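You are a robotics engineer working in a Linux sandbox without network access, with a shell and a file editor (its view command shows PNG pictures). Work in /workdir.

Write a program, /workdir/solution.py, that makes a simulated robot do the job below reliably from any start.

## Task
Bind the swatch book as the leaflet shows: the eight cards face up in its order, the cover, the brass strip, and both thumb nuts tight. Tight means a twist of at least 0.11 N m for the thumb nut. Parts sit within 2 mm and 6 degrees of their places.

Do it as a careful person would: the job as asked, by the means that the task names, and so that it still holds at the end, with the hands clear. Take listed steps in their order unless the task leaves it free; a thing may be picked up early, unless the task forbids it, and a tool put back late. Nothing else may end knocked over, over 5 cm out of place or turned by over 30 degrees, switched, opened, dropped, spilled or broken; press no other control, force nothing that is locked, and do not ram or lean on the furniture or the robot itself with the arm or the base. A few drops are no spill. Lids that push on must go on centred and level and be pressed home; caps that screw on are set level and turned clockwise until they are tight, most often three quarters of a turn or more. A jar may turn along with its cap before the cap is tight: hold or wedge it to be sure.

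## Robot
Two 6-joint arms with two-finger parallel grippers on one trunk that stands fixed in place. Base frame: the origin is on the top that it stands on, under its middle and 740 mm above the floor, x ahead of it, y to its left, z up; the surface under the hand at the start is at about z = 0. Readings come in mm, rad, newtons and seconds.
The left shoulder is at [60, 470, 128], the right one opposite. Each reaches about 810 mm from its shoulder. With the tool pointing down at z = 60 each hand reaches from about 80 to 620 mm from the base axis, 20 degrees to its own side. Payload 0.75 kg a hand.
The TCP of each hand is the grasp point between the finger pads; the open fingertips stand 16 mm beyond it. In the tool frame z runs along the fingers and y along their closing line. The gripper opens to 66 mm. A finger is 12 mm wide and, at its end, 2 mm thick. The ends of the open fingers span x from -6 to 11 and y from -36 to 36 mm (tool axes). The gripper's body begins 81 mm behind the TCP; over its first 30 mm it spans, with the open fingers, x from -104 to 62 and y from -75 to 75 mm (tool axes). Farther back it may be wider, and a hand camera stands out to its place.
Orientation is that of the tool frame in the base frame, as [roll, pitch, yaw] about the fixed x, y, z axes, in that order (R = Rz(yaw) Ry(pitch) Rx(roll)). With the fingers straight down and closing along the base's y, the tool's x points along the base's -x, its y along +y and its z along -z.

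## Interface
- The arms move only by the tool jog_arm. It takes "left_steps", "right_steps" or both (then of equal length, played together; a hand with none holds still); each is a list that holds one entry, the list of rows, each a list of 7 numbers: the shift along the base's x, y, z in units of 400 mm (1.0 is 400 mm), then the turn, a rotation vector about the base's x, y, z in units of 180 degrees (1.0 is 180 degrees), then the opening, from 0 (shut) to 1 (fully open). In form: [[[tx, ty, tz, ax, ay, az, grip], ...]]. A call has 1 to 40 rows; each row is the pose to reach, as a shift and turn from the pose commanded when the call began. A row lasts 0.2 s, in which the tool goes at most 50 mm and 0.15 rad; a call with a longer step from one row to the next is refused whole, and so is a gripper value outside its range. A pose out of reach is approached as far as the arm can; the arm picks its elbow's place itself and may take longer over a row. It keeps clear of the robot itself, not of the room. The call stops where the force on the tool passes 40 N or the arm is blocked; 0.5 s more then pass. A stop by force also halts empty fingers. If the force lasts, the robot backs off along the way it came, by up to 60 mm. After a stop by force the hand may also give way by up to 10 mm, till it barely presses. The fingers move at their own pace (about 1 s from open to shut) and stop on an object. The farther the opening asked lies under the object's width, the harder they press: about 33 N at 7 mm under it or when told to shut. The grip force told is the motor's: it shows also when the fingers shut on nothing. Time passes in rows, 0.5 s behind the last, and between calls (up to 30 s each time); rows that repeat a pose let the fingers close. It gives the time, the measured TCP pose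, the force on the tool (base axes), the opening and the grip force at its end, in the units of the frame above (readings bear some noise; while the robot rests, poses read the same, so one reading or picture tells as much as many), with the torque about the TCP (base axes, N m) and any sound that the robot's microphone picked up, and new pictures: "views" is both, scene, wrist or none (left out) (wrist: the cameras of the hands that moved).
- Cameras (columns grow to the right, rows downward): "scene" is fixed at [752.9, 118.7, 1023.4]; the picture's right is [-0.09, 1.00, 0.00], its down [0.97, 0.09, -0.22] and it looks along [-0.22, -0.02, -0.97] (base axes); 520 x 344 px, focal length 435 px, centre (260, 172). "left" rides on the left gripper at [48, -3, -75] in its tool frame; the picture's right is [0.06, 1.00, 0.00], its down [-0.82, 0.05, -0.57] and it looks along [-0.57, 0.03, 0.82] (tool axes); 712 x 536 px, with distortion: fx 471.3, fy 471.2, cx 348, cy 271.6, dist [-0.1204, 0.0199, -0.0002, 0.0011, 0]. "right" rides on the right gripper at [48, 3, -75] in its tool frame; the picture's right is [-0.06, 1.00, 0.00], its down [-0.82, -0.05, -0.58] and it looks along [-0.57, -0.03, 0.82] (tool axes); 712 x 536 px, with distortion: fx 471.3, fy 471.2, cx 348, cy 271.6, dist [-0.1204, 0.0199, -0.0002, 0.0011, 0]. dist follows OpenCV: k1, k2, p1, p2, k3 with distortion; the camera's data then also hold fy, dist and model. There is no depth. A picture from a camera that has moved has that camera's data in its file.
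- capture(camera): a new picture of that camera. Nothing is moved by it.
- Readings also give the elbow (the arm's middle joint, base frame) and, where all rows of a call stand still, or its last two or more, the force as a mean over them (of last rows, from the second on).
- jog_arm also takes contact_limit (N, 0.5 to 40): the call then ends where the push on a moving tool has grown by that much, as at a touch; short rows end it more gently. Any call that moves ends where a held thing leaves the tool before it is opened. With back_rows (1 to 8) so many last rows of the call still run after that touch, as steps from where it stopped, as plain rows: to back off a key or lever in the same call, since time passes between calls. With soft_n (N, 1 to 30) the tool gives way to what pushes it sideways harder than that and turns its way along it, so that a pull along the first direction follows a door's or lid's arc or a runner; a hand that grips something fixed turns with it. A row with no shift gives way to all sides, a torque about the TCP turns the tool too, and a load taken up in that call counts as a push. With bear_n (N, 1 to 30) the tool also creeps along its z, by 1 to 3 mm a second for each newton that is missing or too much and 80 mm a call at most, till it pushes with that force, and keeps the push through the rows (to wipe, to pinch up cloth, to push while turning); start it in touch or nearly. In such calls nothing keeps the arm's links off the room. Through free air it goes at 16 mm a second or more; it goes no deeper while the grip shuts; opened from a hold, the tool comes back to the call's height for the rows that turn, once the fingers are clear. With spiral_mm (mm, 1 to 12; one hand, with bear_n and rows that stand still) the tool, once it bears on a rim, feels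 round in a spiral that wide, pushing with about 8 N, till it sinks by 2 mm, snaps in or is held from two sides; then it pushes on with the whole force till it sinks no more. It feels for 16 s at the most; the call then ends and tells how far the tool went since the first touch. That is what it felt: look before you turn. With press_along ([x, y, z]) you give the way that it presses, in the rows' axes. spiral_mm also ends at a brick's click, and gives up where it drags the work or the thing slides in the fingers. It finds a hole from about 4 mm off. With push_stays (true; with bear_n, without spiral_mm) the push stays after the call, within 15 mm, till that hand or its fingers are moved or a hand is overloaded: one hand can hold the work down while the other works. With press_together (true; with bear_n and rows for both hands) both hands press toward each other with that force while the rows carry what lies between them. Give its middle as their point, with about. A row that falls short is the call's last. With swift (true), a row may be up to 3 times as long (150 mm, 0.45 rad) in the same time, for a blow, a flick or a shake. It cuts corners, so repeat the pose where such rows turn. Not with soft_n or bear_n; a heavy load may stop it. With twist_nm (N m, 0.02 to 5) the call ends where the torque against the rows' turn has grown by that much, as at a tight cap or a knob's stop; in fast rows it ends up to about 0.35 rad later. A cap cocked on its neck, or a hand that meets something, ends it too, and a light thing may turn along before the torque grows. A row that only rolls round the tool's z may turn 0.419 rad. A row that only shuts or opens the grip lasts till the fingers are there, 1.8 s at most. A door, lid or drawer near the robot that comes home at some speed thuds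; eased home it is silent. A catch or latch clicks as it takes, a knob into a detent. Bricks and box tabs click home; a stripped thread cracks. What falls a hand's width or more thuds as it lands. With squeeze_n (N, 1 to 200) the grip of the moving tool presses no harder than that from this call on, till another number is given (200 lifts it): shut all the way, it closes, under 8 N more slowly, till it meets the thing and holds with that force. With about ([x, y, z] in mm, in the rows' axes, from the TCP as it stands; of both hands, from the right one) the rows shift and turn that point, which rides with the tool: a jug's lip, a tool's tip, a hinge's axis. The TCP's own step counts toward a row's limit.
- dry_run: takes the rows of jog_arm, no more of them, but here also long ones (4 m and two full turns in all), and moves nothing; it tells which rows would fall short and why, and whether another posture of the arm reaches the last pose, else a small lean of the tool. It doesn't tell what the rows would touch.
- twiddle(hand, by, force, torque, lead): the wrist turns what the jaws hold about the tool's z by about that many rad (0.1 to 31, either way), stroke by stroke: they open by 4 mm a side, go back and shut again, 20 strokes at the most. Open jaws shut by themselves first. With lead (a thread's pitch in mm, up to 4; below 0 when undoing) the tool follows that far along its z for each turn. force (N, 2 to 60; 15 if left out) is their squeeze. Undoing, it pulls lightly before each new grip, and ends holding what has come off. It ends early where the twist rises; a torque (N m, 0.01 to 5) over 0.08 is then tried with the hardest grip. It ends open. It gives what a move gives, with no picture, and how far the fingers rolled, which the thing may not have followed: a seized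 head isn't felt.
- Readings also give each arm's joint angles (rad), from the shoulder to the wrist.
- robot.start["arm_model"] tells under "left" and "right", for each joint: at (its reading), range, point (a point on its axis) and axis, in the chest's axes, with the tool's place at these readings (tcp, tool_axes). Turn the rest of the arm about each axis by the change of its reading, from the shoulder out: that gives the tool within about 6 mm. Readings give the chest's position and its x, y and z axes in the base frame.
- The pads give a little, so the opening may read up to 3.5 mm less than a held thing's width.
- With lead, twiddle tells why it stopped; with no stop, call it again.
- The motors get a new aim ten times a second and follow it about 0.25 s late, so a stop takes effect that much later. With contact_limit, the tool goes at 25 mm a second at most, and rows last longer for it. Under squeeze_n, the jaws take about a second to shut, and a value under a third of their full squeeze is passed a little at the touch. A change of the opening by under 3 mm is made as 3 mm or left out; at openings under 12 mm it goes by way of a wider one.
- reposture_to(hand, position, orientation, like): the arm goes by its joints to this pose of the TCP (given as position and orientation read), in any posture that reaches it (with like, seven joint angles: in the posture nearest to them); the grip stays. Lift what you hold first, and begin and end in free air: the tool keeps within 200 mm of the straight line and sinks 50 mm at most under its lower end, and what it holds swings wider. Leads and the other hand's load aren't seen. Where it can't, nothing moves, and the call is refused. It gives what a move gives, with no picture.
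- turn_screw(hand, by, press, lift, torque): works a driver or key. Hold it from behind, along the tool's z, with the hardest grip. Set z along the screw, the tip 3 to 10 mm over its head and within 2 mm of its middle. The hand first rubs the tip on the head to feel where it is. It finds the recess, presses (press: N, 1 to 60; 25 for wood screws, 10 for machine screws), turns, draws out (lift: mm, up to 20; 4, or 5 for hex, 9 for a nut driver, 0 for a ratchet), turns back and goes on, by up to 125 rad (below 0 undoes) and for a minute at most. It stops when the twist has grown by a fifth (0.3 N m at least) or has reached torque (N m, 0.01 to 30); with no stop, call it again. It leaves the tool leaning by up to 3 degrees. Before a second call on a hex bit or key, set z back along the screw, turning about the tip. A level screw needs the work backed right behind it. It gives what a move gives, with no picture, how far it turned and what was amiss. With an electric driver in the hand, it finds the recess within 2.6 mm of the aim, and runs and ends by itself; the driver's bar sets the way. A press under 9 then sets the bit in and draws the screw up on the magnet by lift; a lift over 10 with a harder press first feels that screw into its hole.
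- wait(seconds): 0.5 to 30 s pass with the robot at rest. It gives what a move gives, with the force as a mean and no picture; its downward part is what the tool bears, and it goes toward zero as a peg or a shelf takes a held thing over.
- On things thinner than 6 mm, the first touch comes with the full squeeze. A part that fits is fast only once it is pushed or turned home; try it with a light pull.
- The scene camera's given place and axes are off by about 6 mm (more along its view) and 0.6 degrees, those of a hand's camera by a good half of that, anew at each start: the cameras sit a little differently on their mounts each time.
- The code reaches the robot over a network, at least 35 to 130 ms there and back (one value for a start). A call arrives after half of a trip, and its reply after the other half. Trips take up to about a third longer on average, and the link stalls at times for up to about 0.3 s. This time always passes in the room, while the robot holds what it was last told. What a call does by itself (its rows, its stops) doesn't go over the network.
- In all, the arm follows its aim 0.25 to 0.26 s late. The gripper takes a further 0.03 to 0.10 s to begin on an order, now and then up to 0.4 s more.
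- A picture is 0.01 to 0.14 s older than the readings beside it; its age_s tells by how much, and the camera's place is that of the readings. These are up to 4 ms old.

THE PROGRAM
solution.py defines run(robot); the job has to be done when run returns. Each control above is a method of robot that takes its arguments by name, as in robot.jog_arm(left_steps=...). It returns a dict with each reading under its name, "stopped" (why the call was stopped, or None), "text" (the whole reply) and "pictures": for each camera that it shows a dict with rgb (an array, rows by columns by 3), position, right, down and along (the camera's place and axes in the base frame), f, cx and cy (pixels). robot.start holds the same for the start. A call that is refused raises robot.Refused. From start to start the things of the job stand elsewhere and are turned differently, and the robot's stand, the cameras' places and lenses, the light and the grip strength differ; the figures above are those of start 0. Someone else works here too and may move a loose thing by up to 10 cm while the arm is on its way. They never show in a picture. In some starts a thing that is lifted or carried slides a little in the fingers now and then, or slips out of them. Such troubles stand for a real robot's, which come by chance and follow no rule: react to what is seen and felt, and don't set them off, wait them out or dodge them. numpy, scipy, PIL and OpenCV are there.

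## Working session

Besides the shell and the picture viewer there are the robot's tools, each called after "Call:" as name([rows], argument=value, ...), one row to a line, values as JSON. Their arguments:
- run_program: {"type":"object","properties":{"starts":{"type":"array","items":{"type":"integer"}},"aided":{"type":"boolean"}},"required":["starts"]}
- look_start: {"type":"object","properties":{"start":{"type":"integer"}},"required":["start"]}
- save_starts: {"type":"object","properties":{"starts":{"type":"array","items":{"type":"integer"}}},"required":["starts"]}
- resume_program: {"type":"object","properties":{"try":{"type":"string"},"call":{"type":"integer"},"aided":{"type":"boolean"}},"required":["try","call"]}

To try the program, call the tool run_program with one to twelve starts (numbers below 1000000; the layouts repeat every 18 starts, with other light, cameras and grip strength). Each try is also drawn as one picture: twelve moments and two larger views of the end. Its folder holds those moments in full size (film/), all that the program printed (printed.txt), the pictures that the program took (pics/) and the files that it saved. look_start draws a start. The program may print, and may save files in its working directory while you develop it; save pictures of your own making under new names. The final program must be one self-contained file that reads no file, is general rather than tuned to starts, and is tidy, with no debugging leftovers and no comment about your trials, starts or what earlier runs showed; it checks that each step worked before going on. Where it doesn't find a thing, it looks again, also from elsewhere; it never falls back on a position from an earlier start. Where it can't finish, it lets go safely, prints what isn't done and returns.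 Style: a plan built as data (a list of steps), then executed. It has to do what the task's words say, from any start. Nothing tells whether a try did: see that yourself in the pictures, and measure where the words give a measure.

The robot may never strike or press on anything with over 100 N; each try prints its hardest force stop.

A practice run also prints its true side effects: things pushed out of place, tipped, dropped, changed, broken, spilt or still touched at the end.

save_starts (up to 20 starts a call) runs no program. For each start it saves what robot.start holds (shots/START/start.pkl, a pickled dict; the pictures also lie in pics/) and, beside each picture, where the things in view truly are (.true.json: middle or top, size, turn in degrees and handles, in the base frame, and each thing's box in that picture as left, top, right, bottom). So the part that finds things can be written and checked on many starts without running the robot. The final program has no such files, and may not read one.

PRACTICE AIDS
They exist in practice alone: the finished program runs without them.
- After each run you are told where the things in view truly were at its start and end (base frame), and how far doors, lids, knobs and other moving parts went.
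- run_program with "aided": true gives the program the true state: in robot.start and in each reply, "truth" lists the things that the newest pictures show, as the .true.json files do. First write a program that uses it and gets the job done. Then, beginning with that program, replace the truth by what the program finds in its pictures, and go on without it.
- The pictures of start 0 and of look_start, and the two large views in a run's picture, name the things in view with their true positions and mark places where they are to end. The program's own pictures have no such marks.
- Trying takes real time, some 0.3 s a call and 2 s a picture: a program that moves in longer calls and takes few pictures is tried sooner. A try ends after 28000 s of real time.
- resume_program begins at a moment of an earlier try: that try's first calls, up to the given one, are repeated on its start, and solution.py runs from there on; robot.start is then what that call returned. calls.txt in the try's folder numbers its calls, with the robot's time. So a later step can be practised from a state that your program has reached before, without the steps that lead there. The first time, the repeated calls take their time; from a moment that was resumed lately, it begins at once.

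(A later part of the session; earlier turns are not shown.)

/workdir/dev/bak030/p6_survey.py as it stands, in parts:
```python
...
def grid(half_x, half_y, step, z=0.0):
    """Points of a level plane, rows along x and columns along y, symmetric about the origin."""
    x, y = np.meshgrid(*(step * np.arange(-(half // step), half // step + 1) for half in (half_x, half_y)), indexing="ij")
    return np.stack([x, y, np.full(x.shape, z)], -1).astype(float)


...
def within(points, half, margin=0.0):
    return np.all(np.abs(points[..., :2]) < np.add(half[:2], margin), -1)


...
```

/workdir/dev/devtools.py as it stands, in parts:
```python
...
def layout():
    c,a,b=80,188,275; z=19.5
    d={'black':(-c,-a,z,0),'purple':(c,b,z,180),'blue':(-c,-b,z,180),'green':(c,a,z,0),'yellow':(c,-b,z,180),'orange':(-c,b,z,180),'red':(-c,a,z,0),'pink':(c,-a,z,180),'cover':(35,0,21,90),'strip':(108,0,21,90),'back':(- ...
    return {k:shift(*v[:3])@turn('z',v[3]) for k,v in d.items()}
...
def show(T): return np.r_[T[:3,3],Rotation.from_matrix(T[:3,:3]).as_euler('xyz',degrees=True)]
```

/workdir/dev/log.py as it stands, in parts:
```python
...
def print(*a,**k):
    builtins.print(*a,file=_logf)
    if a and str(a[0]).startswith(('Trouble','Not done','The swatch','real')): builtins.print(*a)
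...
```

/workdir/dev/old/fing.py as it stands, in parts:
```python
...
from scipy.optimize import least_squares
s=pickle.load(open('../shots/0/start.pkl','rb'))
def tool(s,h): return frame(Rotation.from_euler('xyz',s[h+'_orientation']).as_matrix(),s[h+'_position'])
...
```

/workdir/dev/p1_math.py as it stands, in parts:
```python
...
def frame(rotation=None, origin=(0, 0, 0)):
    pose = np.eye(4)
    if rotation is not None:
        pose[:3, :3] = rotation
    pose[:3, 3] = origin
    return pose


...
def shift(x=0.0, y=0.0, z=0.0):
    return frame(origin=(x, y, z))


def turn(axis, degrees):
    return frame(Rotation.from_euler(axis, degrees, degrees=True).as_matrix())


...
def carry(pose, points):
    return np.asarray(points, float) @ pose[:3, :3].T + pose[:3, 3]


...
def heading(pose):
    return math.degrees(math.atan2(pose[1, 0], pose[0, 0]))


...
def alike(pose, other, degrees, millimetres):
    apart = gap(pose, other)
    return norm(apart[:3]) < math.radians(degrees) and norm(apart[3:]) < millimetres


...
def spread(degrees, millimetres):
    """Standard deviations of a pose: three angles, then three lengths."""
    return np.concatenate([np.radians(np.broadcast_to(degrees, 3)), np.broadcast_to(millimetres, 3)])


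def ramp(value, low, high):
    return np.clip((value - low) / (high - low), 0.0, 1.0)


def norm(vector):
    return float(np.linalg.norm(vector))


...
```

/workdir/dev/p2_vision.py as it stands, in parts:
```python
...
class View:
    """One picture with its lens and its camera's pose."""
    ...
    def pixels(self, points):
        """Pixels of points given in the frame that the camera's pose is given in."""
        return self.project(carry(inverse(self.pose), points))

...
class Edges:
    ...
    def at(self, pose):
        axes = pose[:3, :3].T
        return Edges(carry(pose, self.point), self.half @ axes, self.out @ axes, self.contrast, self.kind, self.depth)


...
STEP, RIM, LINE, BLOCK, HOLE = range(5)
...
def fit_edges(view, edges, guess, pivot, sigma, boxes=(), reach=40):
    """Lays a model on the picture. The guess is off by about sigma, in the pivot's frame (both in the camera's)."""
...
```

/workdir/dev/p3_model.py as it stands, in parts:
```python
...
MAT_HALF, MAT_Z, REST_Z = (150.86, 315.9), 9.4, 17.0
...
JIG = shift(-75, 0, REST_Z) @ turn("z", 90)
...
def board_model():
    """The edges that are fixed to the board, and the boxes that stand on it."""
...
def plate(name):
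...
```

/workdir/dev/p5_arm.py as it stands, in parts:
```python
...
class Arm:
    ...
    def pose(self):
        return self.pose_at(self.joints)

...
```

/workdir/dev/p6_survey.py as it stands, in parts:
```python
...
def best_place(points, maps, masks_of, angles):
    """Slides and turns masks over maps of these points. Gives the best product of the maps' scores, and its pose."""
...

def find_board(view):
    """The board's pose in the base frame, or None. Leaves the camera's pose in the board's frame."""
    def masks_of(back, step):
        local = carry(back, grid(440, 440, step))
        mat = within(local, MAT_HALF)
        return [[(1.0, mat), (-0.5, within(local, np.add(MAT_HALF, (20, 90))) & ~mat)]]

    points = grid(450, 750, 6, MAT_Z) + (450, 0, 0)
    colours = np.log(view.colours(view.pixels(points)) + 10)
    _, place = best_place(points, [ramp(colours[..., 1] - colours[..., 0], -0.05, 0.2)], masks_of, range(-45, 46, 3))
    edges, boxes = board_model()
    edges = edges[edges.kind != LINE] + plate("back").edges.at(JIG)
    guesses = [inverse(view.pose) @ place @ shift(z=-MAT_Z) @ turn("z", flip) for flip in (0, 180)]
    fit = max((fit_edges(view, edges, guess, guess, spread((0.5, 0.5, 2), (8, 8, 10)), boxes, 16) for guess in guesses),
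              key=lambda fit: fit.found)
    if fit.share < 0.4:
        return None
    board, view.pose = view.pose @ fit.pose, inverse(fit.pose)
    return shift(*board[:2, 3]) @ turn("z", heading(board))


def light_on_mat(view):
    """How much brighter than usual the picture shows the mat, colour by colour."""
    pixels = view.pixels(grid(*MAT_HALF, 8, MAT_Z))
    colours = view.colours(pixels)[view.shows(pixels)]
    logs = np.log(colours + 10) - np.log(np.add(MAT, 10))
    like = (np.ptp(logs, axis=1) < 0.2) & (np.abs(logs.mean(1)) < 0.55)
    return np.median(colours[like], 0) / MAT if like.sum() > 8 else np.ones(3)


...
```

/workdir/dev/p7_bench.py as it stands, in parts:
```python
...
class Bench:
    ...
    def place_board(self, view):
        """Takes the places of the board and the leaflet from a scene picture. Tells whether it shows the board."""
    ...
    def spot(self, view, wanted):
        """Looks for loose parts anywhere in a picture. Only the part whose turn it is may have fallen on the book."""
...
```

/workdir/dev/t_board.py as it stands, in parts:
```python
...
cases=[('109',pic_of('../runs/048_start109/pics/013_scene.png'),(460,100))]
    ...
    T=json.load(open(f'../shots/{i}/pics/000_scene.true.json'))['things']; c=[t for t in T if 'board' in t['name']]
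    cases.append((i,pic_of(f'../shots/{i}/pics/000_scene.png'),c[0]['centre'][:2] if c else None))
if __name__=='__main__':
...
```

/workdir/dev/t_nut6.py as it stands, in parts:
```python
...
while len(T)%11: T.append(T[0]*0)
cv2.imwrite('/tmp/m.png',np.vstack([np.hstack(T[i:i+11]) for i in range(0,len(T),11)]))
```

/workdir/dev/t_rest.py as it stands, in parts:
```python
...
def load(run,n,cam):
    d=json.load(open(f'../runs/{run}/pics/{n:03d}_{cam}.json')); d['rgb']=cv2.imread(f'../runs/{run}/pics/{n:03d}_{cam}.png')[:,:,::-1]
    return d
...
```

```bash
cd /workdir/dev; mkdir -p bak048; cp p[0-9a]_*.py bak048/; python - <<'EOF'
s=open('p6_survey.py').read()
a=s.index('def find_board(view):'); b=s.index('def light_on_mat')
new='''def mat_places(view):
    """Places in the base frame where a patch of the mat's size is cooler in colour than what is round it, the best first."""
    def masks_of(back, step):
        local = carry(back, grid(440, 440, step))
        mat = within(local, MAT_HALF)
        return [[(1.0, mat), (-0.9, within(local, MAT_HALF, 24) & ~mat)]]

    points = grid(450, 750, 6, MAT_Z) + (450, 0, 0)
    colours = np.log(view.colours(view.pixels(points)) + 10)
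    cool = ramp(colours[..., 1] - colours[..., 0], -0.05, 0.2)
    for _ in range(3):
        _, place = best_place(points, [cool], masks_of, range(-45, 46, 3))
        yield place
        cool = cool * ~within(carry(inverse(place), points), MAT_HALF)


def find_board(view):
    """The board's pose in the base frame, or None. Leaves the camera's pose in the board's frame."""
    edges, boxes = board_model()
    edges = edges[edges.kind != LINE] + plate("back").edges.at(JIG)
    for place in mat_places(view):
        guesses = [inverse(view.pose) @ place @ shift(z=-MAT_Z) @ turn("z", flip) for flip in (0, 180)]
        fit = max((fit_edges(view, edges, guess, guess, spread((0.5, 0.5, 2), (8, 8, 10)), boxes, 16) for guess in guesses),
                  key=lambda fit: fit.found)
        if fit.share >= 0.4:
            board, view.pose = view.pose @ fit.pose, inverse(fit.pose)
            return shift(*board[:2, 3]) @ turn("z", heading(board))
    return None


'''
open('p6_survey.py','w').write(s[:a]+new+s[b:])
EOF
cat > t_board2.py <<'EOF'
from t_board import *
class R: pass
st0=pickle.load(open('../shots/0/start.pkl','rb'))
part=int(sys.argv[1])
for tag,p,c in cases[part::2]:
    view=View(p); edges, boxes = board_model(); edges = edges[edges.kind != LINE] + plate("back").edges.at(JIG); out=[]
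    for k,place in enumerate(mat_places(view)):
        guesses = [inverse(view.pose) @ place @ shift(z=-MAT_Z) @ turn("z", flip) for flip in (0, 180)]
        fits=[fit_edges(view, edges, guess, guess, spread((0.5, 0.5, 2), (8, 8, 10)), boxes, 16) for guess in guesses]
        out.append((round(norm(place[:2,3]-c)),[(int(f.found),round(f.share,2)) for f in fits]))
        if k==1: break
    r=R(); r.start=st0; b=Bench(r); v=View(p); b.place_board(v); b.spot(v,b.parts)
    T=json.load(open(f'../shots/{tag if tag!="109" else 1}/pics/000_scene.true.json'))['things']
    bad=[(k,None if q.pose is None else show(q.pose).round()[[0,1,5]].tolist()) for k,q in b.plates.items() if q.pose is None or not (alike(q.pose,layout()[k],4,6) or (k=='strip' and alike(q.pose@turn('z',180),layout()[k],4,6)))]
    nuts=[np.subtract(t['centre'],(*c[:2],0)) for t in T if 'nut' in t['name']]
    print(tag,int(tag)%18,out,bad,len(nuts),[None if n.pose is None or not nuts else round(min(norm(n.pose[:2,3]-t[:2]) for t in nuts)) for n in b.nuts],'leaf',len(b.leaflet))
EOF
(python t_board2.py 0 > /tmp/b0.txt 2>&1 & python t_board2.py 1 > /tmp/b1.txt 2>&1; wait); cat /tmp/b0.txt /tmp/b1.txt | sort -k2,2n -k1,1n | cut -c1-230
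```

```text
0 0 [(66, [(138, 0.3), (132, 0.29)]), (620, [(37, 0.19), (36, 0.17)])] [('black', [154.0, -26.0, -164.0]), ('purple', None), ('blue', None), ('green', None), ('yellow', None), ('orange', None), ('red', None), ('pink', None), ('cov
5004 0 [(14, [(263, 0.58), (159, 0.35)]), (333, [(96, 0.24), (95, 0.24)])] [] 2 [2, 3] leaf 1
5022 0 [(3, [(308, 0.62), (182, 0.37)]), (620, [(24, 0.12), (36, 0.2)])] [] 2 [1, 4] leaf 1
5040 0 [(622, [(56, 0.15), (33, 0.1)]), (71, [(144, 0.32), (120, 0.26)])] [('black', [-181.0, -37.0, -90.0]), ('purple', None), ('blue', None), ('green', None), ('yellow', None), ('orange', None), ('red', None), ('pink', None), ('
5058 0 [(8, [(264, 0.58), (164, 0.36)]), (635, [(43, 0.2), (43, 0.21)])] [('yellow', None), ('orange', None), ('pink', None)] 2 [243, 162] leaf 1
1 1 [(20, [(290, 0.61), (172, 0.36)]), (625, [(30, 0.15), (7, 0.04)])] [] 2 [2, 4] leaf 1
109 1 [(625, [(35, 0.13), (34, 0.16)]), (66, [(135, 0.3), (118, 0.26)])] [('black', None), ('purple', None), ('blue', None), ('green', None), ('yellow', None), ('orange', None), ('red', None), ('pink', None), ('cover', None), ('st
5005 1 [(9, [(290, 0.61), (180, 0.38)]), (625, [(33, 0.11), (9, 0.03)])] [] 2 [0, 2] leaf 1
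5023 1 [(18, [(297, 0.62), (176, 0.37)]), (635, [(36, 0.2), (36, 0.24)])] [] 2 [2, 2] leaf 1
5041 1 [(10, [(294, 0.62), (181, 0.38)]), (625, [(23, 0.14), (8, 0.05)])] [] 2 [0, 1] leaf 1
5059 1 [(66, [(137, 0.3), (115, 0.25)]), (620, [(37, 0.19), (36, 0.17)])] [('black', [221.0, -99.0, 108.0]), ('purple', None), ('blue', None), ('green', None), ('yellow', None), ('orange', None), ('red', None), ('pink', None), ('c
2 2 [(4, [(280, 0.62), (178, 0.39)]), (508, [(34, 0.1), (33, 0.11)])] [] 2 [0, 2] leaf 1
5006 2 [(6, [(272, 0.57), (175, 0.37)]), (568, [(63, 0.2), (45, 0.13)])] [] 2 [0, None] leaf 1
5024 2 [(3, [(266, 0.58), (164, 0.36)]), (323, [(95, 0.21), (93, 0.2)])] [] 2 [2, 4] leaf 1
5042 2 [(14, [(255, 0.56), (162, 0.35)]), (331, [(80, 0.17), (99, 0.22)])] [] 2 [0, 4] leaf 1
3 3 [(56, [(136, 0.29), (130, 0.27)]), (601, [(49, 0.22), (42, 0.23)])] [('black', [53.0, -137.0, 72.0]), ('purple', None), ('blue', None), ('green', None), ('yellow', None), ('orange', None), ('red', None), ('pink', None), ('cove
5007 3 [(13, [(305, 0.64), (186, 0.39)]), (582, [(35, 0.16), (19, 0.09)])] [] 2 [2, 0] leaf 1
5025 3 [(9, [(276, 0.61), (170, 0.37)]), (323, [(78, 0.18), (88, 0.21)])] [] 2 [0, 0] leaf 1
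5043 3 [(4, [(273, 0.6), (165, 0.36)]), (311, [(83, 0.22), (90, 0.23)])] [] 2 [0, 0] leaf 1
4 4 [(8, [(284, 0.59), (165, 0.35)]), (611, [(32, 0.16), (6, 0.04)])] [] 2 [1, 1] leaf 1
5008 4 [(9, [(261, 0.57), (153, 0.34)]), (611, [(33, 0.07), (7, 0.02)])] [] 2 [1, 4] leaf 1
5026 4 [(16, [(286, 0.57), (159, 0.34)]), (626, [(43, 0.19), (43, 0.19)])] [] 2 [1, 4] leaf 1
5044 4 [(13, [(271, 0.6), (174, 0.38)]), (465, [(29, 0.06), (2, 0.0)])] [] 2 [3, 1] leaf 1
5 5 [(4, [(247, 0.54), (157, 0.35)]), (310, [(82, 0.18), (105, 0.24)])] [] 2 [0, 1] leaf 1
5009 5 [(10, [(305, 0.64), (179, 0.37)]), (580, [(36, 0.15), (33, 0.15)])] [] 2 [0, 1] leaf 1
5027 5 [(52, [(151, 0.32), (136, 0.29)]), (508, [(37, 0.1), (37, 0.1)])] [('black', None), ('purple', None), ('blue', None), ('green', None), ('yellow', None), ('orange', None), ('red', None), ('pink', None), ('cover', None), ('st
5045 5 [(6, [(277, 0.61), (177, 0.39)]), (587, [(47, 0.18), (46, 0.19)])] [] 2 [1, 0] leaf 1
6 6 [(65, [(142, 0.29), (126, 0.27)]), (634, [(43, 0.23), (38, 0.27)])] [('black', None), ('purple', None), ('blue', None), ('green', None), ('yellow', None), ('orange', None), ('red', None), ('pink', None), ('cover', None), ('str
5010 6 [(11, [(262, 0.57), (168, 0.37)]), (360, [(96, 0.24), (93, 0.24)])] [] 2 [1, 4] leaf 1
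5028 6 [(13, [(272, 0.58), (152, 0.32)]), (313, [(104, 0.22), (103, 0.22)])] [] 2 [1, 2] leaf 1
5046 6 [(3, [(266, 0.58), (167, 0.37)]), (640, [(46, 0.19), (46, 0.2)])] [] 2 [1, 2] leaf 1
7 7 [(22, [(302, 0.64), (180, 0.38)]), (623, [(20, 0.13), (7, 0.04)])] [] 2 [1, 4] leaf 1
5011 7 [(58, [(137, 0.29), (122, 0.26)]), (625, [(29, 0.12), (8, 0.04)])] [('black', None), ('purple', None), ('blue', None), ('green', None), ('yellow', None), ('orange', None), ('red', None), ('pink', None), ('cover', [283.0, 18
5029 7 [(13, [(274, 0.58), (169, 0.35)]), (631, [(40, 0.34), (35, 0.35)])] [] 2 [1, 2] leaf 1
5047 7 [(3, [(286, 0.6), (167, 0.35)]), (634, [(37, 0.17), (37, 0.24)])] [] 2 [1, 4] leaf 1
8 8 [(11, [(273, 0.6), (154, 0.34)]), (339, [(97, 0.2), (90, 0.19)])] [] 2 [2, 1] leaf 1
5012 8 [(23, [(290, 0.61), (167, 0.35)]), (625, [(31, 0.26), (37, 0.5)])] [] 2 [1, 2] leaf 1
5030 8 [(10, [(260, 0.57), (146, 0.32)]), (322, [(91, 0.2), (94, 0.21)])] [] 2 [0, 0] leaf 1
5048 8 [(8, [(278, 0.61), (180, 0.4)]), (346, [(105, 0.25), (85, 0.21)])] [] 2 [0, 1] leaf 1
9 9 [(9, [(257, 0.56), (157, 0.35)]), (632, [(45, 0.2), (45, 0.19)])] [] 2 [1, 2] leaf 1
5013 9 [(3, [(243, 0.53), (158, 0.34)]), (611, [(36, 0.09), (9, 0.02)])] [] 2 [1, 2] leaf 1
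5031 9 [(6, [(250, 0.55), (170, 0.37)]), (611, [(35, 0.1), (9, 0.03)])] [] 2 [1, 4] leaf 1
5049 9 [(15, [(297, 0.63), (191, 0.4)]), (625, [(19, 0.16), (9, 0.09)])] [] 2 [1, 2] leaf 1
10 10 [(64, [(154, 0.34), (120, 0.27)]), (316, [(115, 0.26), (84, 0.19)])] [('black', None), ('purple', None), ('blue', None), ('green', None), ('yellow', None), ('orange', None), ('red', None), ('pink', None), ('cover', None), ('
5014 10 [(9, [(300, 0.63), (192, 0.4)]), (635, [(38, 0.2), (38, 0.21)])] [] 2 [1, 1] leaf 1
5032 10 [(8, [(247, 0.54), (167, 0.37)]), (611, [(44, 0.11), (17, 0.04)])] [] 2 [3, 1] leaf 1
5050 10 [(15, [(262, 0.58), (159, 0.35)]), (639, [(43, 0.25), (43, 0.28)])] [] 2 [1, 1] leaf 1
11 11 [(15, [(259, 0.57), (152, 0.33)]), (335, [(101, 0.25), (114, 0.3)])] [] 2 [2, 4] leaf 1
5015 11 [(58, [(128, 0.27), (136, 0.28)]), (620, [(30, 0.12), (8, 0.03)])] [('black', [163.0, -160.0, 49.0]), ('purple', None), ('blue', None), ('green', None), ('yellow', None), ('orange', None), ('red', None), ('pink', None), ('
5033 11 [(15, [(251, 0.55), (149, 0.33)]), (611, [(55, 0.12), (31, 0.07)])] [('green', [83.0, 194.0, 0.0])] 2 [2, 4] leaf 1
5051 11 [(4, [(261, 0.57), (162, 0.36)]), (642, [(44, 0.2), (44, 0.23)])] [] 2 [2, 0] leaf 1
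12 12 [(18, [(285, 0.6), (171, 0.36)]), (628, [(32, 0.18), (40, 0.37)])] [] 2 [1, 4] leaf 1
5016 12 [(10, [(272, 0.6), (169, 0.37)]), (626, [(18, 0.09), (18, 0.11)])] [] 2 [1, 4] leaf 1
5034 12 [(11, [(257, 0.56), (162, 0.36)]), (611, [(31, 0.09), (8, 0.02)])] [('yellow', None), ('orange', None)] 2 [1, 152] leaf 1
5052 12 [(16, [(298, 0.63), (180, 0.38)]), (625, [(23, 0.13), (7, 0.04)])] [] 2 [1, 5] leaf 1
13 13 [(4, [(248, 0.54), (161, 0.35)]), (344, [(117, 0.26), (100, 0.22)])] [] 2 [2, 1] leaf 1
5017 13 [(3, [(238, 0.52), (161, 0.35)]), (323, [(117, 0.26), (127, 0.28)])] [] 2 [1, 1] leaf 1
5035 13 [(19, [(305, 0.64), (191, 0.4)]), (625, [(24, 0.15), (8, 0.05)])] [] 2 [2, 1] leaf 1
5053 13 [(8, [(281, 0.61), (177, 0.39)]), (348, [(107, 0.27), (104, 0.27)])] [] 2 [1, 1] leaf 1
14 14 [(6, [(268, 0.59), (169, 0.37)]), (629, [(19, 0.09), (22, 0.09)])] [] 2 [1, 3] leaf 1
5000 14 [(9, [(285, 0.61), (176, 0.37)]), (611, [(24, 0.21), (8, 0.08)])] [] 2 [1, 3] leaf 1
5018 14 [(8, [(239, 0.53), (167, 0.37)]), (330, [(85, 0.2), (98, 0.24)])] [] 2 [1, 4] leaf 1
5036 14 [(65, [(125, 0.26), (107, 0.21)]), (634, [(30, 0.2), (30, 0.21)])] [('black', None), ('purple', None), ('blue', None), ('green', None), ('yellow', None), ('orange', None), ('red', None), ('pink', None), ('cover', None), ('
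5054 14 [(64, [(132, 0.29), (124, 0.26)]), (620, [(41, 0.17), (40, 0.19)])] [('black', [90.0, -208.0, 60.0]), ('purple', None), ('blue', None), ('green', None), ('yellow', None), ('orange', None), ('red', None), ('pink', None), ('
15 15 [(4, [(243, 0.53), (161, 0.35)]), (487, [(79, 0.18), (66, 0.15)])] [] 2 [0, 7] leaf 1
5001 15 [(10, [(293, 0.62), (168, 0.35)]), (623, [(34, 0.16), (34, 0.17)])] [] 2 [0, 2] leaf 1
5019 15 [(60, [(145, 0.32), (124, 0.27)]), (623, [(44, 0.2), (45, 0.22)])] [('black', [181.0, -137.0, -158.0]), ('purple', None), ('blue', None), ('green', None), ('yellow', None), ('orange', None), ('red', None), ('pink', None), 
5037 15 [(52, [(152, 0.33), (129, 0.28)]), (327, [(99, 0.26), (116, 0.3)])] [('black', [-178.0, 70.0, -94.0]), ('purple', None), ('blue', None), ('green', None), ('yellow', None), ('orange', None), ('red', None), ('pink', None), (
5055 15 [(4, [(273, 0.6), (174, 0.38)]), (319, [(97, 0.26), (106, 0.29)])] [] 2 [0, 4] leaf 1
16 16 [(9, [(254, 0.56), (166, 0.36)]), (511, [(82, 0.21), (77, 0.2)])] [] 2 [1, 1] leaf 1
5002 16 [(3, [(225, 0.49), (145, 0.32)]), (326, [(122, 0.28), (94, 0.22)])] [] 2 [1, 1] leaf 1
5020 16 [(50, [(145, 0.32), (110, 0.24)]), (310, [(84, 0.19), (104, 0.24)])] [('black', [76.0, -35.0, 70.0]), ('purple', None), ('blue', None), ('green', None), ('yellow', None), ('orange', None), ('red', None), ('pink', None), ('
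5038 16 [(9, [(281, 0.59), (175, 0.37)]), (582, [(43, 0.13), (12, 0.04)])] [] 2 [1, 1] leaf 1
5056 16 [(9, [(265, 0.58), (152, 0.33)]), (321, [(77, 0.19), (103, 0.26)])] [] 2 [1, 1] leaf 1
17 17 [(23, [(276, 0.61), (178, 0.39)]), (642, [(40, 0.23), (39, 0.23)])] [] 2 [1, 1] leaf 1
5003 17 [(19, [(264, 0.58), (177, 0.39)]), (474, [(84, 0.2), (70, 0.16)])] [] 2 [2, 3] leaf 1
5021 17 [(17, [(262, 0.58), (160, 0.35)]), (478, [(71, 0.2), (68, 0.18)])] [] 2 [1, 1] leaf 1
5039 17 [(10, [(263, 0.58), (153, 0.34)]), (637, [(43, 0.17), (43, 0.19)])] [] 2 [1, 1] leaf 1
5057 17 [(4, [(297, 0.63), (180, 0.38)]), (625, [(23, 0.13), (10, 0.06)])] [] 2 [1, 1] leaf 1
```

```bash
cd /workdir/dev; cat pa_plan.py; cat p9_skills.py
```

```text
# ---------------------------------------------------------------------------
# The job
# ---------------------------------------------------------------------------

def get_ready(bench):
    bench.survey()
    for arm in bench.arms:
        bench.get_bearings(arm)


def is_ready(bench):
    return all(len(arm.sightings) >= 3 for arm in bench.arms)


def stand_clear(bench):
    """Empties the hands and takes them out of the way."""
    for arm in bench.arms:
        if arm.held:
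            arm.set_opening(0)
            if arm.holds(arm.held):
                put_aside(bench, arm)
            else:
                arm.held.pose, arm.held = None, None
        if arm.pose[2, 3] < 120:
            arm.set_opening(min(FULL_OPENING, max(arm.opening, arm.width + 12)))
            arm.rise(60)
    for arm in bench.arms:
        bench.park(arm)


def is_clear(bench):
    return all(arm.held is None and arm.pose[2, 3] > 120 for arm in bench.arms)


@dataclass
class Step:
    what: str
    action: object
    check: object
    arguments: tuple = ()
    tries: int = 8
    vital: bool = True      # the steps after it build on it


PLAN = [Step("find the kit", get_ready, is_ready),
        *(Step(f"put the {name} on the posts", stack, is_stacked, (name,)) for name in LEAFLET_ORDER),
        *(Step(f"set thumb nut {index + 1} on its post", start_nut, is_on_post, (index,)) for index in (0, 1)),
        *(Step(f"tighten thumb nut {index + 1}", tighten, is_tight, (index,), tries=4, vital=False) for index in (0, 1))]
FINISH = Step("take the hands clear", stand_clear, is_clear, tries=3)


def carry_out(bench, step):
    """Does a step and checks it. After trouble it clears the hands, looks anew, and goes on from what it finds."""
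    for attempt in range(step.tries):
        try:
            if attempt:
                stand_clear(bench)
                bench.survey()
                if step.check(bench, *step.arguments):
                    return True
            step.action(bench, *step.arguments)
            if step.check(bench, *step.arguments):
                return True
            print(f"Trouble with '{step.what}': it does not pass its check")
        except (Setback, bench.robot.Refused, ValueError) as trouble:
            print(f"Trouble with '{step.what}': {trouble}")
    return False


def run(robot):
    bench, undone = Bench(robot), []
    for index, step in enumerate(PLAN):
        if not carry_out(bench, step):
            undone += PLAN[index:] if step.vital else [step]
            if step.vital:
                break
    if not carry_out(bench, FINISH):
        undone.append(FINISH)
    print("Not done: " + "; ".join(step.what for step in undone) if undone else "The swatch book is bound.")


# ---------------------------------------------------------------------------
# Handling
# ---------------------------------------------------------------------------

def approach(bench, part, seat):
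    """Takes an open hand over a part. Gives the move to make with it from there."""
    for _ in bench.clues(part):
        for attempt in range(4):
            leg, expected, ways = next_leg(bench, part, seat), part.pose, ways_to_move(bench, part)
            if leg is None:
                break
            bench.travel(leg.arm, raised(part.pose @ leg.grasp, 45))
            leg.arm.set_opening(opening_for(part))
            if not bench.locate(leg.arm, part):
                part.missed.append(part.pose @ leg.grasp)
                break
            if alike(expected, part.pose, 4 + 4 * attempt, 6) and (ways == ways_to_move(bench, part) or attempt > 1):
                return leg
    raise Setback(f"the {part.name} is not to be found where a hand can get at it")


def close_in(bench, arm, part, grasp):
    """Lowers the open fingers round a part. Tells whether it was there and nothing held them up."""
    for _ in range(3):
        expected = part.pose
        arm.come_down(bench.hover(part, part.pose @ grasp, 16), 1.0)
        if not bench.locate(arm, part) or not alike(expected, part.pose, 20, 10):
            return False
        miss = gap(arm.pose, part.pose @ grasp)
        if norm(miss[3:5]) < 2.5 and norm(miss[:3]) < math.radians(2.5):
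            break
    return arm.sink(part.pose @ grasp) < 4.5


def pick(bench, arm, part, grasp):
    """Grips a part and lifts it. Tells whether that worked; if not, the hand is open above it."""
    part.missed.append(part.pose @ grasp)
    if close_in(bench, arm, part, grasp):
        arm.set_opening(0, squeeze_n=12 if part.name in CARD_COLOURS else 20)
        if arm.holds(part):
            grip = inverse(arm.pose) @ part.pose
            arm.held, arm.grip = part, shift(y=-part.box(grip)[0][1, 3]) @ grip
            bench.lift(arm)
            bench.check_grip(arm)
            part.missed.clear()
            return True
        arm.set_opening(opening_for(part))
    arm.rise(40)
    return False


def poke(bench, part, leg):
    """Pushes a plate along, or presses it down, with the shut fingers."""
    arm, start, end = leg.arm, part.pose @ leg.grasp, leg.to @ leg.grasp
    part.missed.append(start)
    arm.set_opening(0, squeeze_n=12)
    arm.come_down(bench.hover(part, start, 16), 1.0)
    if leg.kind == PRESS:
        arm.sink(end, insist=9.0)
        part.pose = bench.back.pose @ plate_seat(bench, part)
    elif arm.sink(start) < 2:
        for waypoint in (displaced(start, share * gap(start, end)) for share in (0.25, 0.5, 0.75, 1.0)):
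            arm.line(waypoint, 3.0)
            if norm(gap(arm.pose, waypoint)[3:]) > 9:
                break
        part.pose = shift(*0.85 * gap(start, arm.pose)[3:]) @ part.pose
    arm.rise(40, 40)
    arm.set_opening(opening_for(part))


def let_go(arm):
    part = arm.held
    arm.set_opening(opening_for(part))
    part.pose, arm.held = arm.pose @ arm.grip, None


def set_down(bench, arm, place):
    part = arm.held
    arm.come_down(bench.hover(part, place @ inverse(arm.grip), 10), 1.0)
    arm.sink(raised(place @ inverse(arm.grip), 1.0))
    let_go(arm)
    if toppled(part.pose) < 30:
        part.pose = part.resting(part.box()[0], bench.ground(part))
    arm.rise(40)


def fetch(bench, part, seat):
    """Gets a part into a hand that can take it to its seat. Gives that carry, or None if it is on the posts already."""
    for _ in range(8):
        leg = approach(bench, part, seat)
        if leg.kind in (PUSH, PRESS):
            poke(bench, part, leg)
            if leg.kind == PRESS:
                return None
        elif pick(bench, leg.arm, part, leg.grasp):
            if leg.kind == TO_SEAT:
                return leg
            bench.travel(leg.arm, raised(leg.to @ inverse(leg.arm.grip), 35))
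            bench.check_grip(leg.arm)
            set_down(bench, leg.arm, leg.to)
        bench.locate(leg.arm, part)
    raise Setback(f"the {part.name} does not come within reach")


def put_aside(bench, arm):
    """Puts the held part down where there is room. If it does not come away it is left where it is."""
    part = arm.held
    try:
        bench.lift(arm)
    except Setback:
        let_go(arm)
        return
    part.pose, grasp = arm.pose @ arm.grip, inverse(arm.grip)
    obstacles, balls = bench.obstacles(part), hand_balls(part.size[1], opening_for(part))
    _, place = min(((cost + strain(arm, end @ grasp, 35) + crowding(arm, end @ grasp, balls, obstacles, 30.0), end)
                    for ends in free_places(bench, part) for cost, end in ends), key=lambda option: option[0])
    bench.travel(arm, raised(place @ grasp, 35))
    set_down(bench, arm, place)


# ---------------------------------------------------------------------------
# Binding
# ---------------------------------------------------------------------------

FEED = PITCH / math.tau     # mm for each radian
SEATING = 0.08              # N m: more than a nut takes while it runs free
PROOF, PLENTY = 0.13, 0.2   # N m: the job asks for 0.11, and the readings are coarse


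def off_posts(bench, part, pose):
    """For a part at this pose: how far its holes are beside the posts at worst, and their greatest height over the back."""
    beside, height = bench.holes(part, pose)
    return float(beside.max()), float(height.max())


def thread(bench, arm, seat):
    """Lowers the held part over the posts' tips. Gives the hand's pose for any height of the part over the back."""
    part = arm.held
    seat = shift(z=part.size[2] - seat[2, 3]) @ seat

    def over(height):
        return bench.back.pose @ raised(seat, height) @ inverse(arm.grip)

    bench.travel(arm, over(POST_HEIGHT + 24))
    bench.check_grip(arm)
    for attempt in range(8):
        arm.come_down(over(POST_HEIGHT + 3.5), 0.35)
        bench.check_grip(arm)
        if off_posts(bench, part, arm.pose @ arm.grip)[0] < (0.55 if part.is_nut else 0.8) + 0.1 * attempt:
            for height in (1, -4 if part.is_nut else -7):
                arm.sink(over(POST_HEIGHT + height), insist=8.0)
            bench.check_grip(arm)
            beside, height = off_posts(bench, part, arm.pose @ arm.grip)
            if beside < 1.8 and height < POST_HEIGHT - 1.8:
                return over
        arm.rise(14)
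    raise Setback(f"the {part.name} does not go onto the posts")


def plate_seat(bench, part):
    return shift(0, HOLE_Y * (part.name == "strip"), bench.stack_height + part.size[2])


def stack(bench, name):
    """Puts a plate on the posts, on top of those that are there."""
    part = bench.plates[name]
    leg = fetch(bench, part, plate_seat(bench, part))
    if leg:
        over = thread(bench, leg.arm, inverse(bench.back.pose) @ leg.to)
        tips = carry(inverse(leg.arm.grip), TIP_CORNERS)[:, 2].min() + part.size[2]
        leg.arm.sink(over(bench.stack_height + 1.5 + max(0.0, -tips)))
        let_go(leg.arm)
        leg.arm.rise(60)


def is_stacked(bench, name):
    part, below = bench.plates[name], bench.stack_height
    seat = plate_seat(bench, part)
    if part.pose is not None and norm((part.pose - bench.back.pose @ seat)[:2, 3]) > 25:
        return False
    arm = watcher(bench, part, bench.back.pose @ seat)
    view = bench.look(arm)
    fit = bench.match(arm, view, part, bench.back.pose @ seat, spread((4, 1, 0.7), (0.8, 0.8, 3)), 24)
    if not fit.good:
        return False
    bench.locate_posts(view, seat[2, 3])
    part.pose = fit.pose
    beside, height = off_posts(bench, part, part.pose)
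    leans = fit.share < 0.85 and bench.locate(arm, part) and tilt(part.pose) > 1.5 * LEANING
    if beside < 2.2 and -1.6 < height - below < 6.5 and not leans:
        part.pose, part.seat = bench.back.pose @ seat, seat
    return part.seat is not None


def nut_seat(index):
    return shift((-HOLE_X, HOLE_X)[index], HOLE_Y, THREAD_START + NUT_SIZE[2])


def start_nut(bench, index):
    """Sets a nut on its post."""
    leg = fetch(bench, bench.nuts[index], nut_seat(index))
    thread(bench, leg.arm, inverse(bench.back.pose) @ leg.to)
    let_go(leg.arm)
    leg.arm.rise(22)


def measure_nut(bench, arm, nut, yaw):
    """Sights a nut on its post from two sides. Gives how far it is beside the post, and how far above the strip."""
    crossing, pull = np.zeros((3, 3)), np.zeros(3)
    for angle in (math.degrees(STROKE), 0):
        bench.travel(arm, raised(round_nut(bench, nut, yaw - angle), 30))
        eye = bench.sight_nut(arm, nut)
        ray = nut.pose[:3, 3] - eye
        across = np.eye(3) - np.outer(ray, ray) / (ray @ ray)
        crossing, pull = crossing + across, pull + across @ eye
    nut.pose = frame(nut.pose[:3, :3], np.linalg.solve(crossing, pull))
    beside, height = off_posts(bench, nut, nut.pose)
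    return beside, height - bench.stack_height


def is_on_post(bench, index):
    nut = bench.nuts[index]
    elsewhere, nut.pose = nut.pose, bench.back.pose @ nut_seat(index)
    try:
        arm, yaw = best_stroke(bench, nut)
        beside, height = measure_nut(bench, arm, nut, yaw)
    except Setback:
        beside = height = math.inf
    if beside < 2.2 and -1.5 < height < 8:
        nut.seat = nut_seat(index)
    elif not 4 < height < 16:
        nut.pose = elsewhere
    return nut.seat is not None


def roll_freely(arm, angle, correction):
    if arm.roll(angle, correction):
        raise Setback(f"the {arm.hand} fingers caught on something")


def centre_on(arm, goal):
    """Brings the open fingers exactly to a pose, by rolling to and fro."""
    for attempt in range(6):
        miss = gap(arm.pose, goal) * (1, 1, 0, 1, 1, 1)
        if max(math.degrees(norm(miss[:2])), norm(miss[3:5]), abs(miss[5])) < 1.3 + 0.2 * attempt:
            return
        roll_freely(arm, 1.2, 0.85 * miss)
        roll_freely(arm, -1.2, np.zeros(6))
    raise Setback(f"the {arm.hand} hand does not come to rest over the nut")


def grip_nut(bench, arm, nut, yaw, deeper=0.0):
    bench.sight_nut(arm, nut)
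    centre_on(arm, raised(round_nut(bench, nut, yaw), -deeper))
    arm.set_opening(0, squeeze_n=200)
    if not arm.holds(nut):
        raise Setback(f"the fingers did not close on the {nut.name}")


def stroke(bench, arm, nut, yaw):
    """Turns a nut clockwise, gently near its seat, and goes back with open fingers. Tells whether it has seated."""
    grip_nut(bench, arm, nut, yaw)
    start, height, press = arm.pose, off_posts(bench, nut, nut.pose)[1] - bench.stack_height, 1.2
    torque, pace = (SEATING, 0.1) if height < 1.5 else (PROOF, 0.3)
    seated = arm.roll(STROKE, np.r_[0, 0, 0, 0, 0, -FEED * STROKE - press], torque, pace)
    arm.set_opening(CLEAR_OF_NUT)
    turned = math.radians(heading(inverse(start) @ arm.pose @ turn("z", -90)) + 90)
    roll_freely(arm, -turned, np.r_[0, 0, 0, 0, 0, press + FEED * (STROKE - turned)])
    nut.pose = raised(nut.pose, -np.clip(height, 0, FEED * max(turned, 0)))
    return seated


def wrench(arm, limit=math.inf):
    """Rolls the hand clockwise in short quick steps, since pads creep in slow ones, and goes back with open fingers.

    Gives the torque that it met, as the mean of the two highest readings.
    """
    torques, step = [], 10
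    while len(torques) < 4 and max(torques, default=0.0) < limit:
        reply = arm.jog([gap(arm.aim, arm.aim @ turn("z", step))])
        torques.append(-np.dot(reply[f"{arm.hand}_wrist_torque"], arm.aim[:3, 2]))
    arm.set_opening(CLEAR_OF_NUT)
    roll_freely(arm, -math.radians(step * len(torques)), np.zeros(6))
    return float(np.mean(sorted(torques)[-2:]))


def tighten(bench, index):
    """Runs a nut down till it meets the strip. Then it has to stand up twice to more than the twist asked."""
    nut, twists = bench.nuts[index], []
    arm, yaw = best_stroke(bench, nut)
    _, height = measure_nut(bench, arm, nut, yaw)
    arm.settle()
    arm.set_opening(CLEAR_OF_NUT)
    centre_on(arm, raised(round_nut(bench, nut, yaw), 11))
    for _ in range(math.ceil(max(height, 0) / (FEED * STROKE)) + 6):
        if stroke(bench, arm, nut, yaw):
            break
    friction = wrench(arm)
    while not nut.tight and len(twists) < 6 and min(twists[:2], default=PROOF) > SEATING / 2:
        grip_nut(bench, arm, nut, yaw, deeper=2.5)
        twists.append(wrench(arm, friction + PLENTY) - friction)
        nut.tight = sum(twist > PROOF for twist in twists) >= 2
    arm.rise(22)


def is_tight(bench, index):
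    nut = bench.nuts[index]
    if nut.tight:
        arm, yaw = best_stroke(bench, nut)
        nut.tight = measure_nut(bench, arm, nut, yaw)[1] < 1.8
    return nut.tight
```

```bash
cd /workdir/dev; python - <<'EOF'
s=open('p6_survey.py').read()
s=s.replace("(-0.9, within(local, MAT_HALF, 24) & ~mat)","(-0.5, within(local, np.add(MAT_HALF, (20, 90))) & ~mat)")
s=s.replace("        if fit.share >= 0.4:\n","        if fit.share >= 0.4 and fit.found >= 120:\n")
open('p6_survey.py','w').write(s)
from PIL import Image
W=Image.new('RGB',(1560,1032))
for k,i in enumerate((5058,5034,5033,5006)):
    W.paste(Image.open(f'../shots/{i}/pics/000_scene.png').convert('RGB').resize((780,516),Image.LANCZOS),((k%2)*780,(k//2)*516))
W.save('/tmp/m.png')
EOF
sed -n 1,120p p3_model.py
```

```text
# ---------------------------------------------------------------------------
# The kit. The board's frame lies on the table under its middle, x across it
# from the jig to the rails. A part's frame lies in the middle of its upper
# face; on a plate x runs along it and y toward its holes.
# ---------------------------------------------------------------------------

MAT, WOOD, TABLE, WHITE, DARK = (79, 99, 104), (180, 152, 115), (143, 116, 93), (240, 242, 248), (25, 30, 32)
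BROWN, BRASS, SHINY_BRASS = (116, 94, 83), (139, 117, 47), (190, 160, 65)
RUBBER, DULL = (45, 47, 55), (75, 80, 60)
CARD_COLOURS = {"black": (56, 63, 73), "purple": (118, 79, 207), "blue": (68, 106, 242), "green": (55, 164, 100),
                "yellow": (252, 233, 70), "orange": (249, 153, 72), "red": (214, 72, 76), "pink": (250, 153, 214)}
LEAFLET_ORDER = ["black", "purple", "blue", "green", "yellow", "orange", "red", "pink", "cover", "strip"]

MAT_HALF, MAT_Z, REST_Z = (150.86, 315.9), 9.4, 17.0
BOARD_HALF = (155.0, 320.0)
JIG = shift(-75, 0, REST_Z) @ turn("z", 90)
CARD_RESTS = [shift(x, side * y, REST_Z) for x in (-80, 80) for side in (-1, 1) for y in (188, 275)]
HOLE_X, HOLE_Y, POST_HEIGHT, THREAD_START, PITCH = 40.0, 18.0, 38.4, 32.6, 0.8
NUT_SIZE, NUT_MIDDLE = (20.0, 20.0, 13.0), shift(z=-4.5)
NUT_DRUMS = [(9.85, 0.0, -9.0), (6.0, -9.0, -13.0)]     # head and collar: radius, top, bottom
LEAFLET_SIZE, LEAFLET_SLOPE = (297.0, 420.0), 63.2
LABEL, SWATCH, TITLE = ((-58.2, 58.2), (-21.2, 5.2)), ((22.2, 53.3), (-16.9, 0.75)), ((-40.2, 40.2), (-20.2, 2.1))


def board_model():
    """The edges that are fixed to the board, and the boxes that stand on it."""
    wood = contrast_of(WOOD, MAT)
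    edges = rectangle((-MAT_HALF[0], MAT_HALF[0]), (-MAT_HALF[1], MAT_HALF[1]), MAT_Z - 0.3, -wood, piece=10.0)
    for x in np.arange(-138.78, 148, 20):
        edges += path([(x, -312, MAT_Z), (x, 312, MAT_Z)], kind=LINE, piece=12.0)
    for y in np.arange(-303.84, 313, 20):
        edges += path([(-147, y, MAT_Z), (147, y, MAT_Z)], kind=LINE, piece=12.0)
    boxes = []
    for side in (-1, 1):
        for end in (-1, 1):
            corner = [(29.5, 45.1), (38.9, 45.1), (38.9, 77.0), (8.2, 77.0), (8.2, 67.5)]
            corner = [(JIG[0, 3] + side * x, end * y, 14.8) for x, y in corner][::side * end]
            edges += path(corner, wood, kind=BLOCK, piece=4.0, margin=1.5)
            boxes.append((shift(JIG[0, 3] + side * 34, end * 61, 12), (5, 16, 3)))
            boxes.append((shift(JIG[0, 3] + side * 23.5, end * 72, 12), (15.5, 5, 3)))
        edges += rectangle((3.5, 124.7), (side * 21.1, side * 28.9), REST_Z, wood, kind=BLOCK, piece=5.0, margin=1.5)
        boxes.append((shift(64, side * 25, 13), (61, 4, 4)))
        for rest in CARD_RESTS:
            edges += rectangle((side * 26, side * 34), (-20, 20), 0, wood, kind=BLOCK, piece=5.0, margin=1.5).at(rest)
            boxes.append((rest @ shift(side * 30, 0, -4), (4, 20, 4)))
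    return edges, boxes


def post_edges(eye, above):
    """The outlines of the back's two posts from a height upward, as they look from a point of the back's frame."""
    pieces = []
    for x in (-HOLE_X, HOLE_X):
        sight = np.array([x, HOLE_Y, POST_HEIGHT]) - eye
        away, slant = math.atan2(sight[1], sight[0]), norm(sight[:2]) / abs(sight[2])
        for side in (-1, 1):
            out = np.array([math.cos(away + side * math.pi / 2), math.sin(away + side * math.pi / 2), 0])
            for z in np.arange(POST_HEIGHT - 4, above + 1, -max(2.0, 1 / max(slant, 0.01))):
                pieces.append(((x, HOLE_Y, z) + out * (2.5 if z > POST_HEIGHT - 11.5 else 2.2), (0, 0, 0.9), out))
        for angle in np.radians(np.arange(-80, 81, 20)):
            out = np.array([math.cos(away + angle), math.sin(away + angle), 0])
            radius, z = (1.3, POST_HEIGHT) if 3 * slant * math.cos(angle) > 1.2 else (2.5, POST_HEIGHT - 3)
            pieces.append(((x, HOLE_Y, z) + out * radius, np.cross((0, 0, 0.3), out), out))
    count = len(pieces)
    return Edges(*map(np.array, zip(*pieces)), np.tile(contrast_of(BRASS, MAT), (count, 1)), np.full(count, RIM), np.zeros(count))


@dataclass(eq=False)
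class Part:
    name: str
    size: tuple
    colour: tuple
    edges: Edges
    pose: np.ndarray = None     # on the board, where it was last seen
    seat: np.ndarray = None     # on the back, once it has been put there
    missed: list = field(default_factory=list)      # poses of a hand that did not get it
    tight: bool = False

    @property
    def is_nut(self):
        return self.size == NUT_SIZE

    def box(self, pose=None):
        pose = self.pose if pose is None else pose
        if self.is_nut and toppled(pose) > 10:
            return shift(*(pose @ NUT_MIDDLE)[:3, 3]), np.full(3, 10.0)
        return pose @ shift(z=-self.size[2] / 2), np.array(self.size) / 2

    def underside(self, step=15.0):
        """The points on which it may come to rest."""
        if self.is_nut:
            return np.array([(radius * math.cos(angle), radius * math.sin(angle), z) for radius, *ends in NUT_DRUMS
                             for z in ends for angle in np.arange(12) * math.pi / 6])
        sides = [np.linspace(1.5 - size / 2, size / 2 - 1.5, 1 + math.ceil(size / step)) for size in self.size[:2]]
        return np.array(list(itertools.product(*sides, [-self.size[2]])))

    def resting(self, place, boxes):
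        """The pose in which it lies lowest on the boxes, face up, at about this place."""
        level = shift(*place[:2, 3])
        if self.is_nut:
            return raised(level, heights(carry(level, grid(4, 4, 4).reshape(-1, 3)), boxes).max() + self.size[2])
        level, points = level @ turn("z", heading(place)), self.underside(4.0)
        plane = linprog((0, 0, 1), -np.column_stack([points[:, :2], np.ones(len(points))]),
                        -heights(carry(level, points), boxes), bounds=[(-1, 1), (-1, 1), (None, None)]).x
        pitch, roll = np.degrees(np.arctan(plane[:2]))
        return raised(level, plane[2]) @ turn("x", roll) @ turn("y", -pitch) @ shift(z=self.size[2])

    def tipped(self, ground, toward, by):
        """The pose of a nut that rests on a point of the ground, tipped toward a heading by so many degrees."""
        way = turn("z", toward) @ turn("y", by) @ inverse(NUT_MIDDLE)
        return shift(*ground) @ raised(way, -carry(way, self.underside())[:, 2].min())


def plate(name):
    colour = CARD_COLOURS.get(name, BRASS if name == "strip" else BROWN)
    size = {"back": (134, 58, 8.0), "cover": (130, 54, 4.0), "strip": (130, 16, 4.0)}.get(name, (130, 54, 2.4))
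    edges = rectangle((-size[0] / 2, size[0] / 2), (-size[1] / 2, size[1] / 2), 0, contrast_of(colour, MAT),
                      kind=RIM, depth=size[2], piece=5.0)
    printed = contrast_of(WHITE, colour)
```

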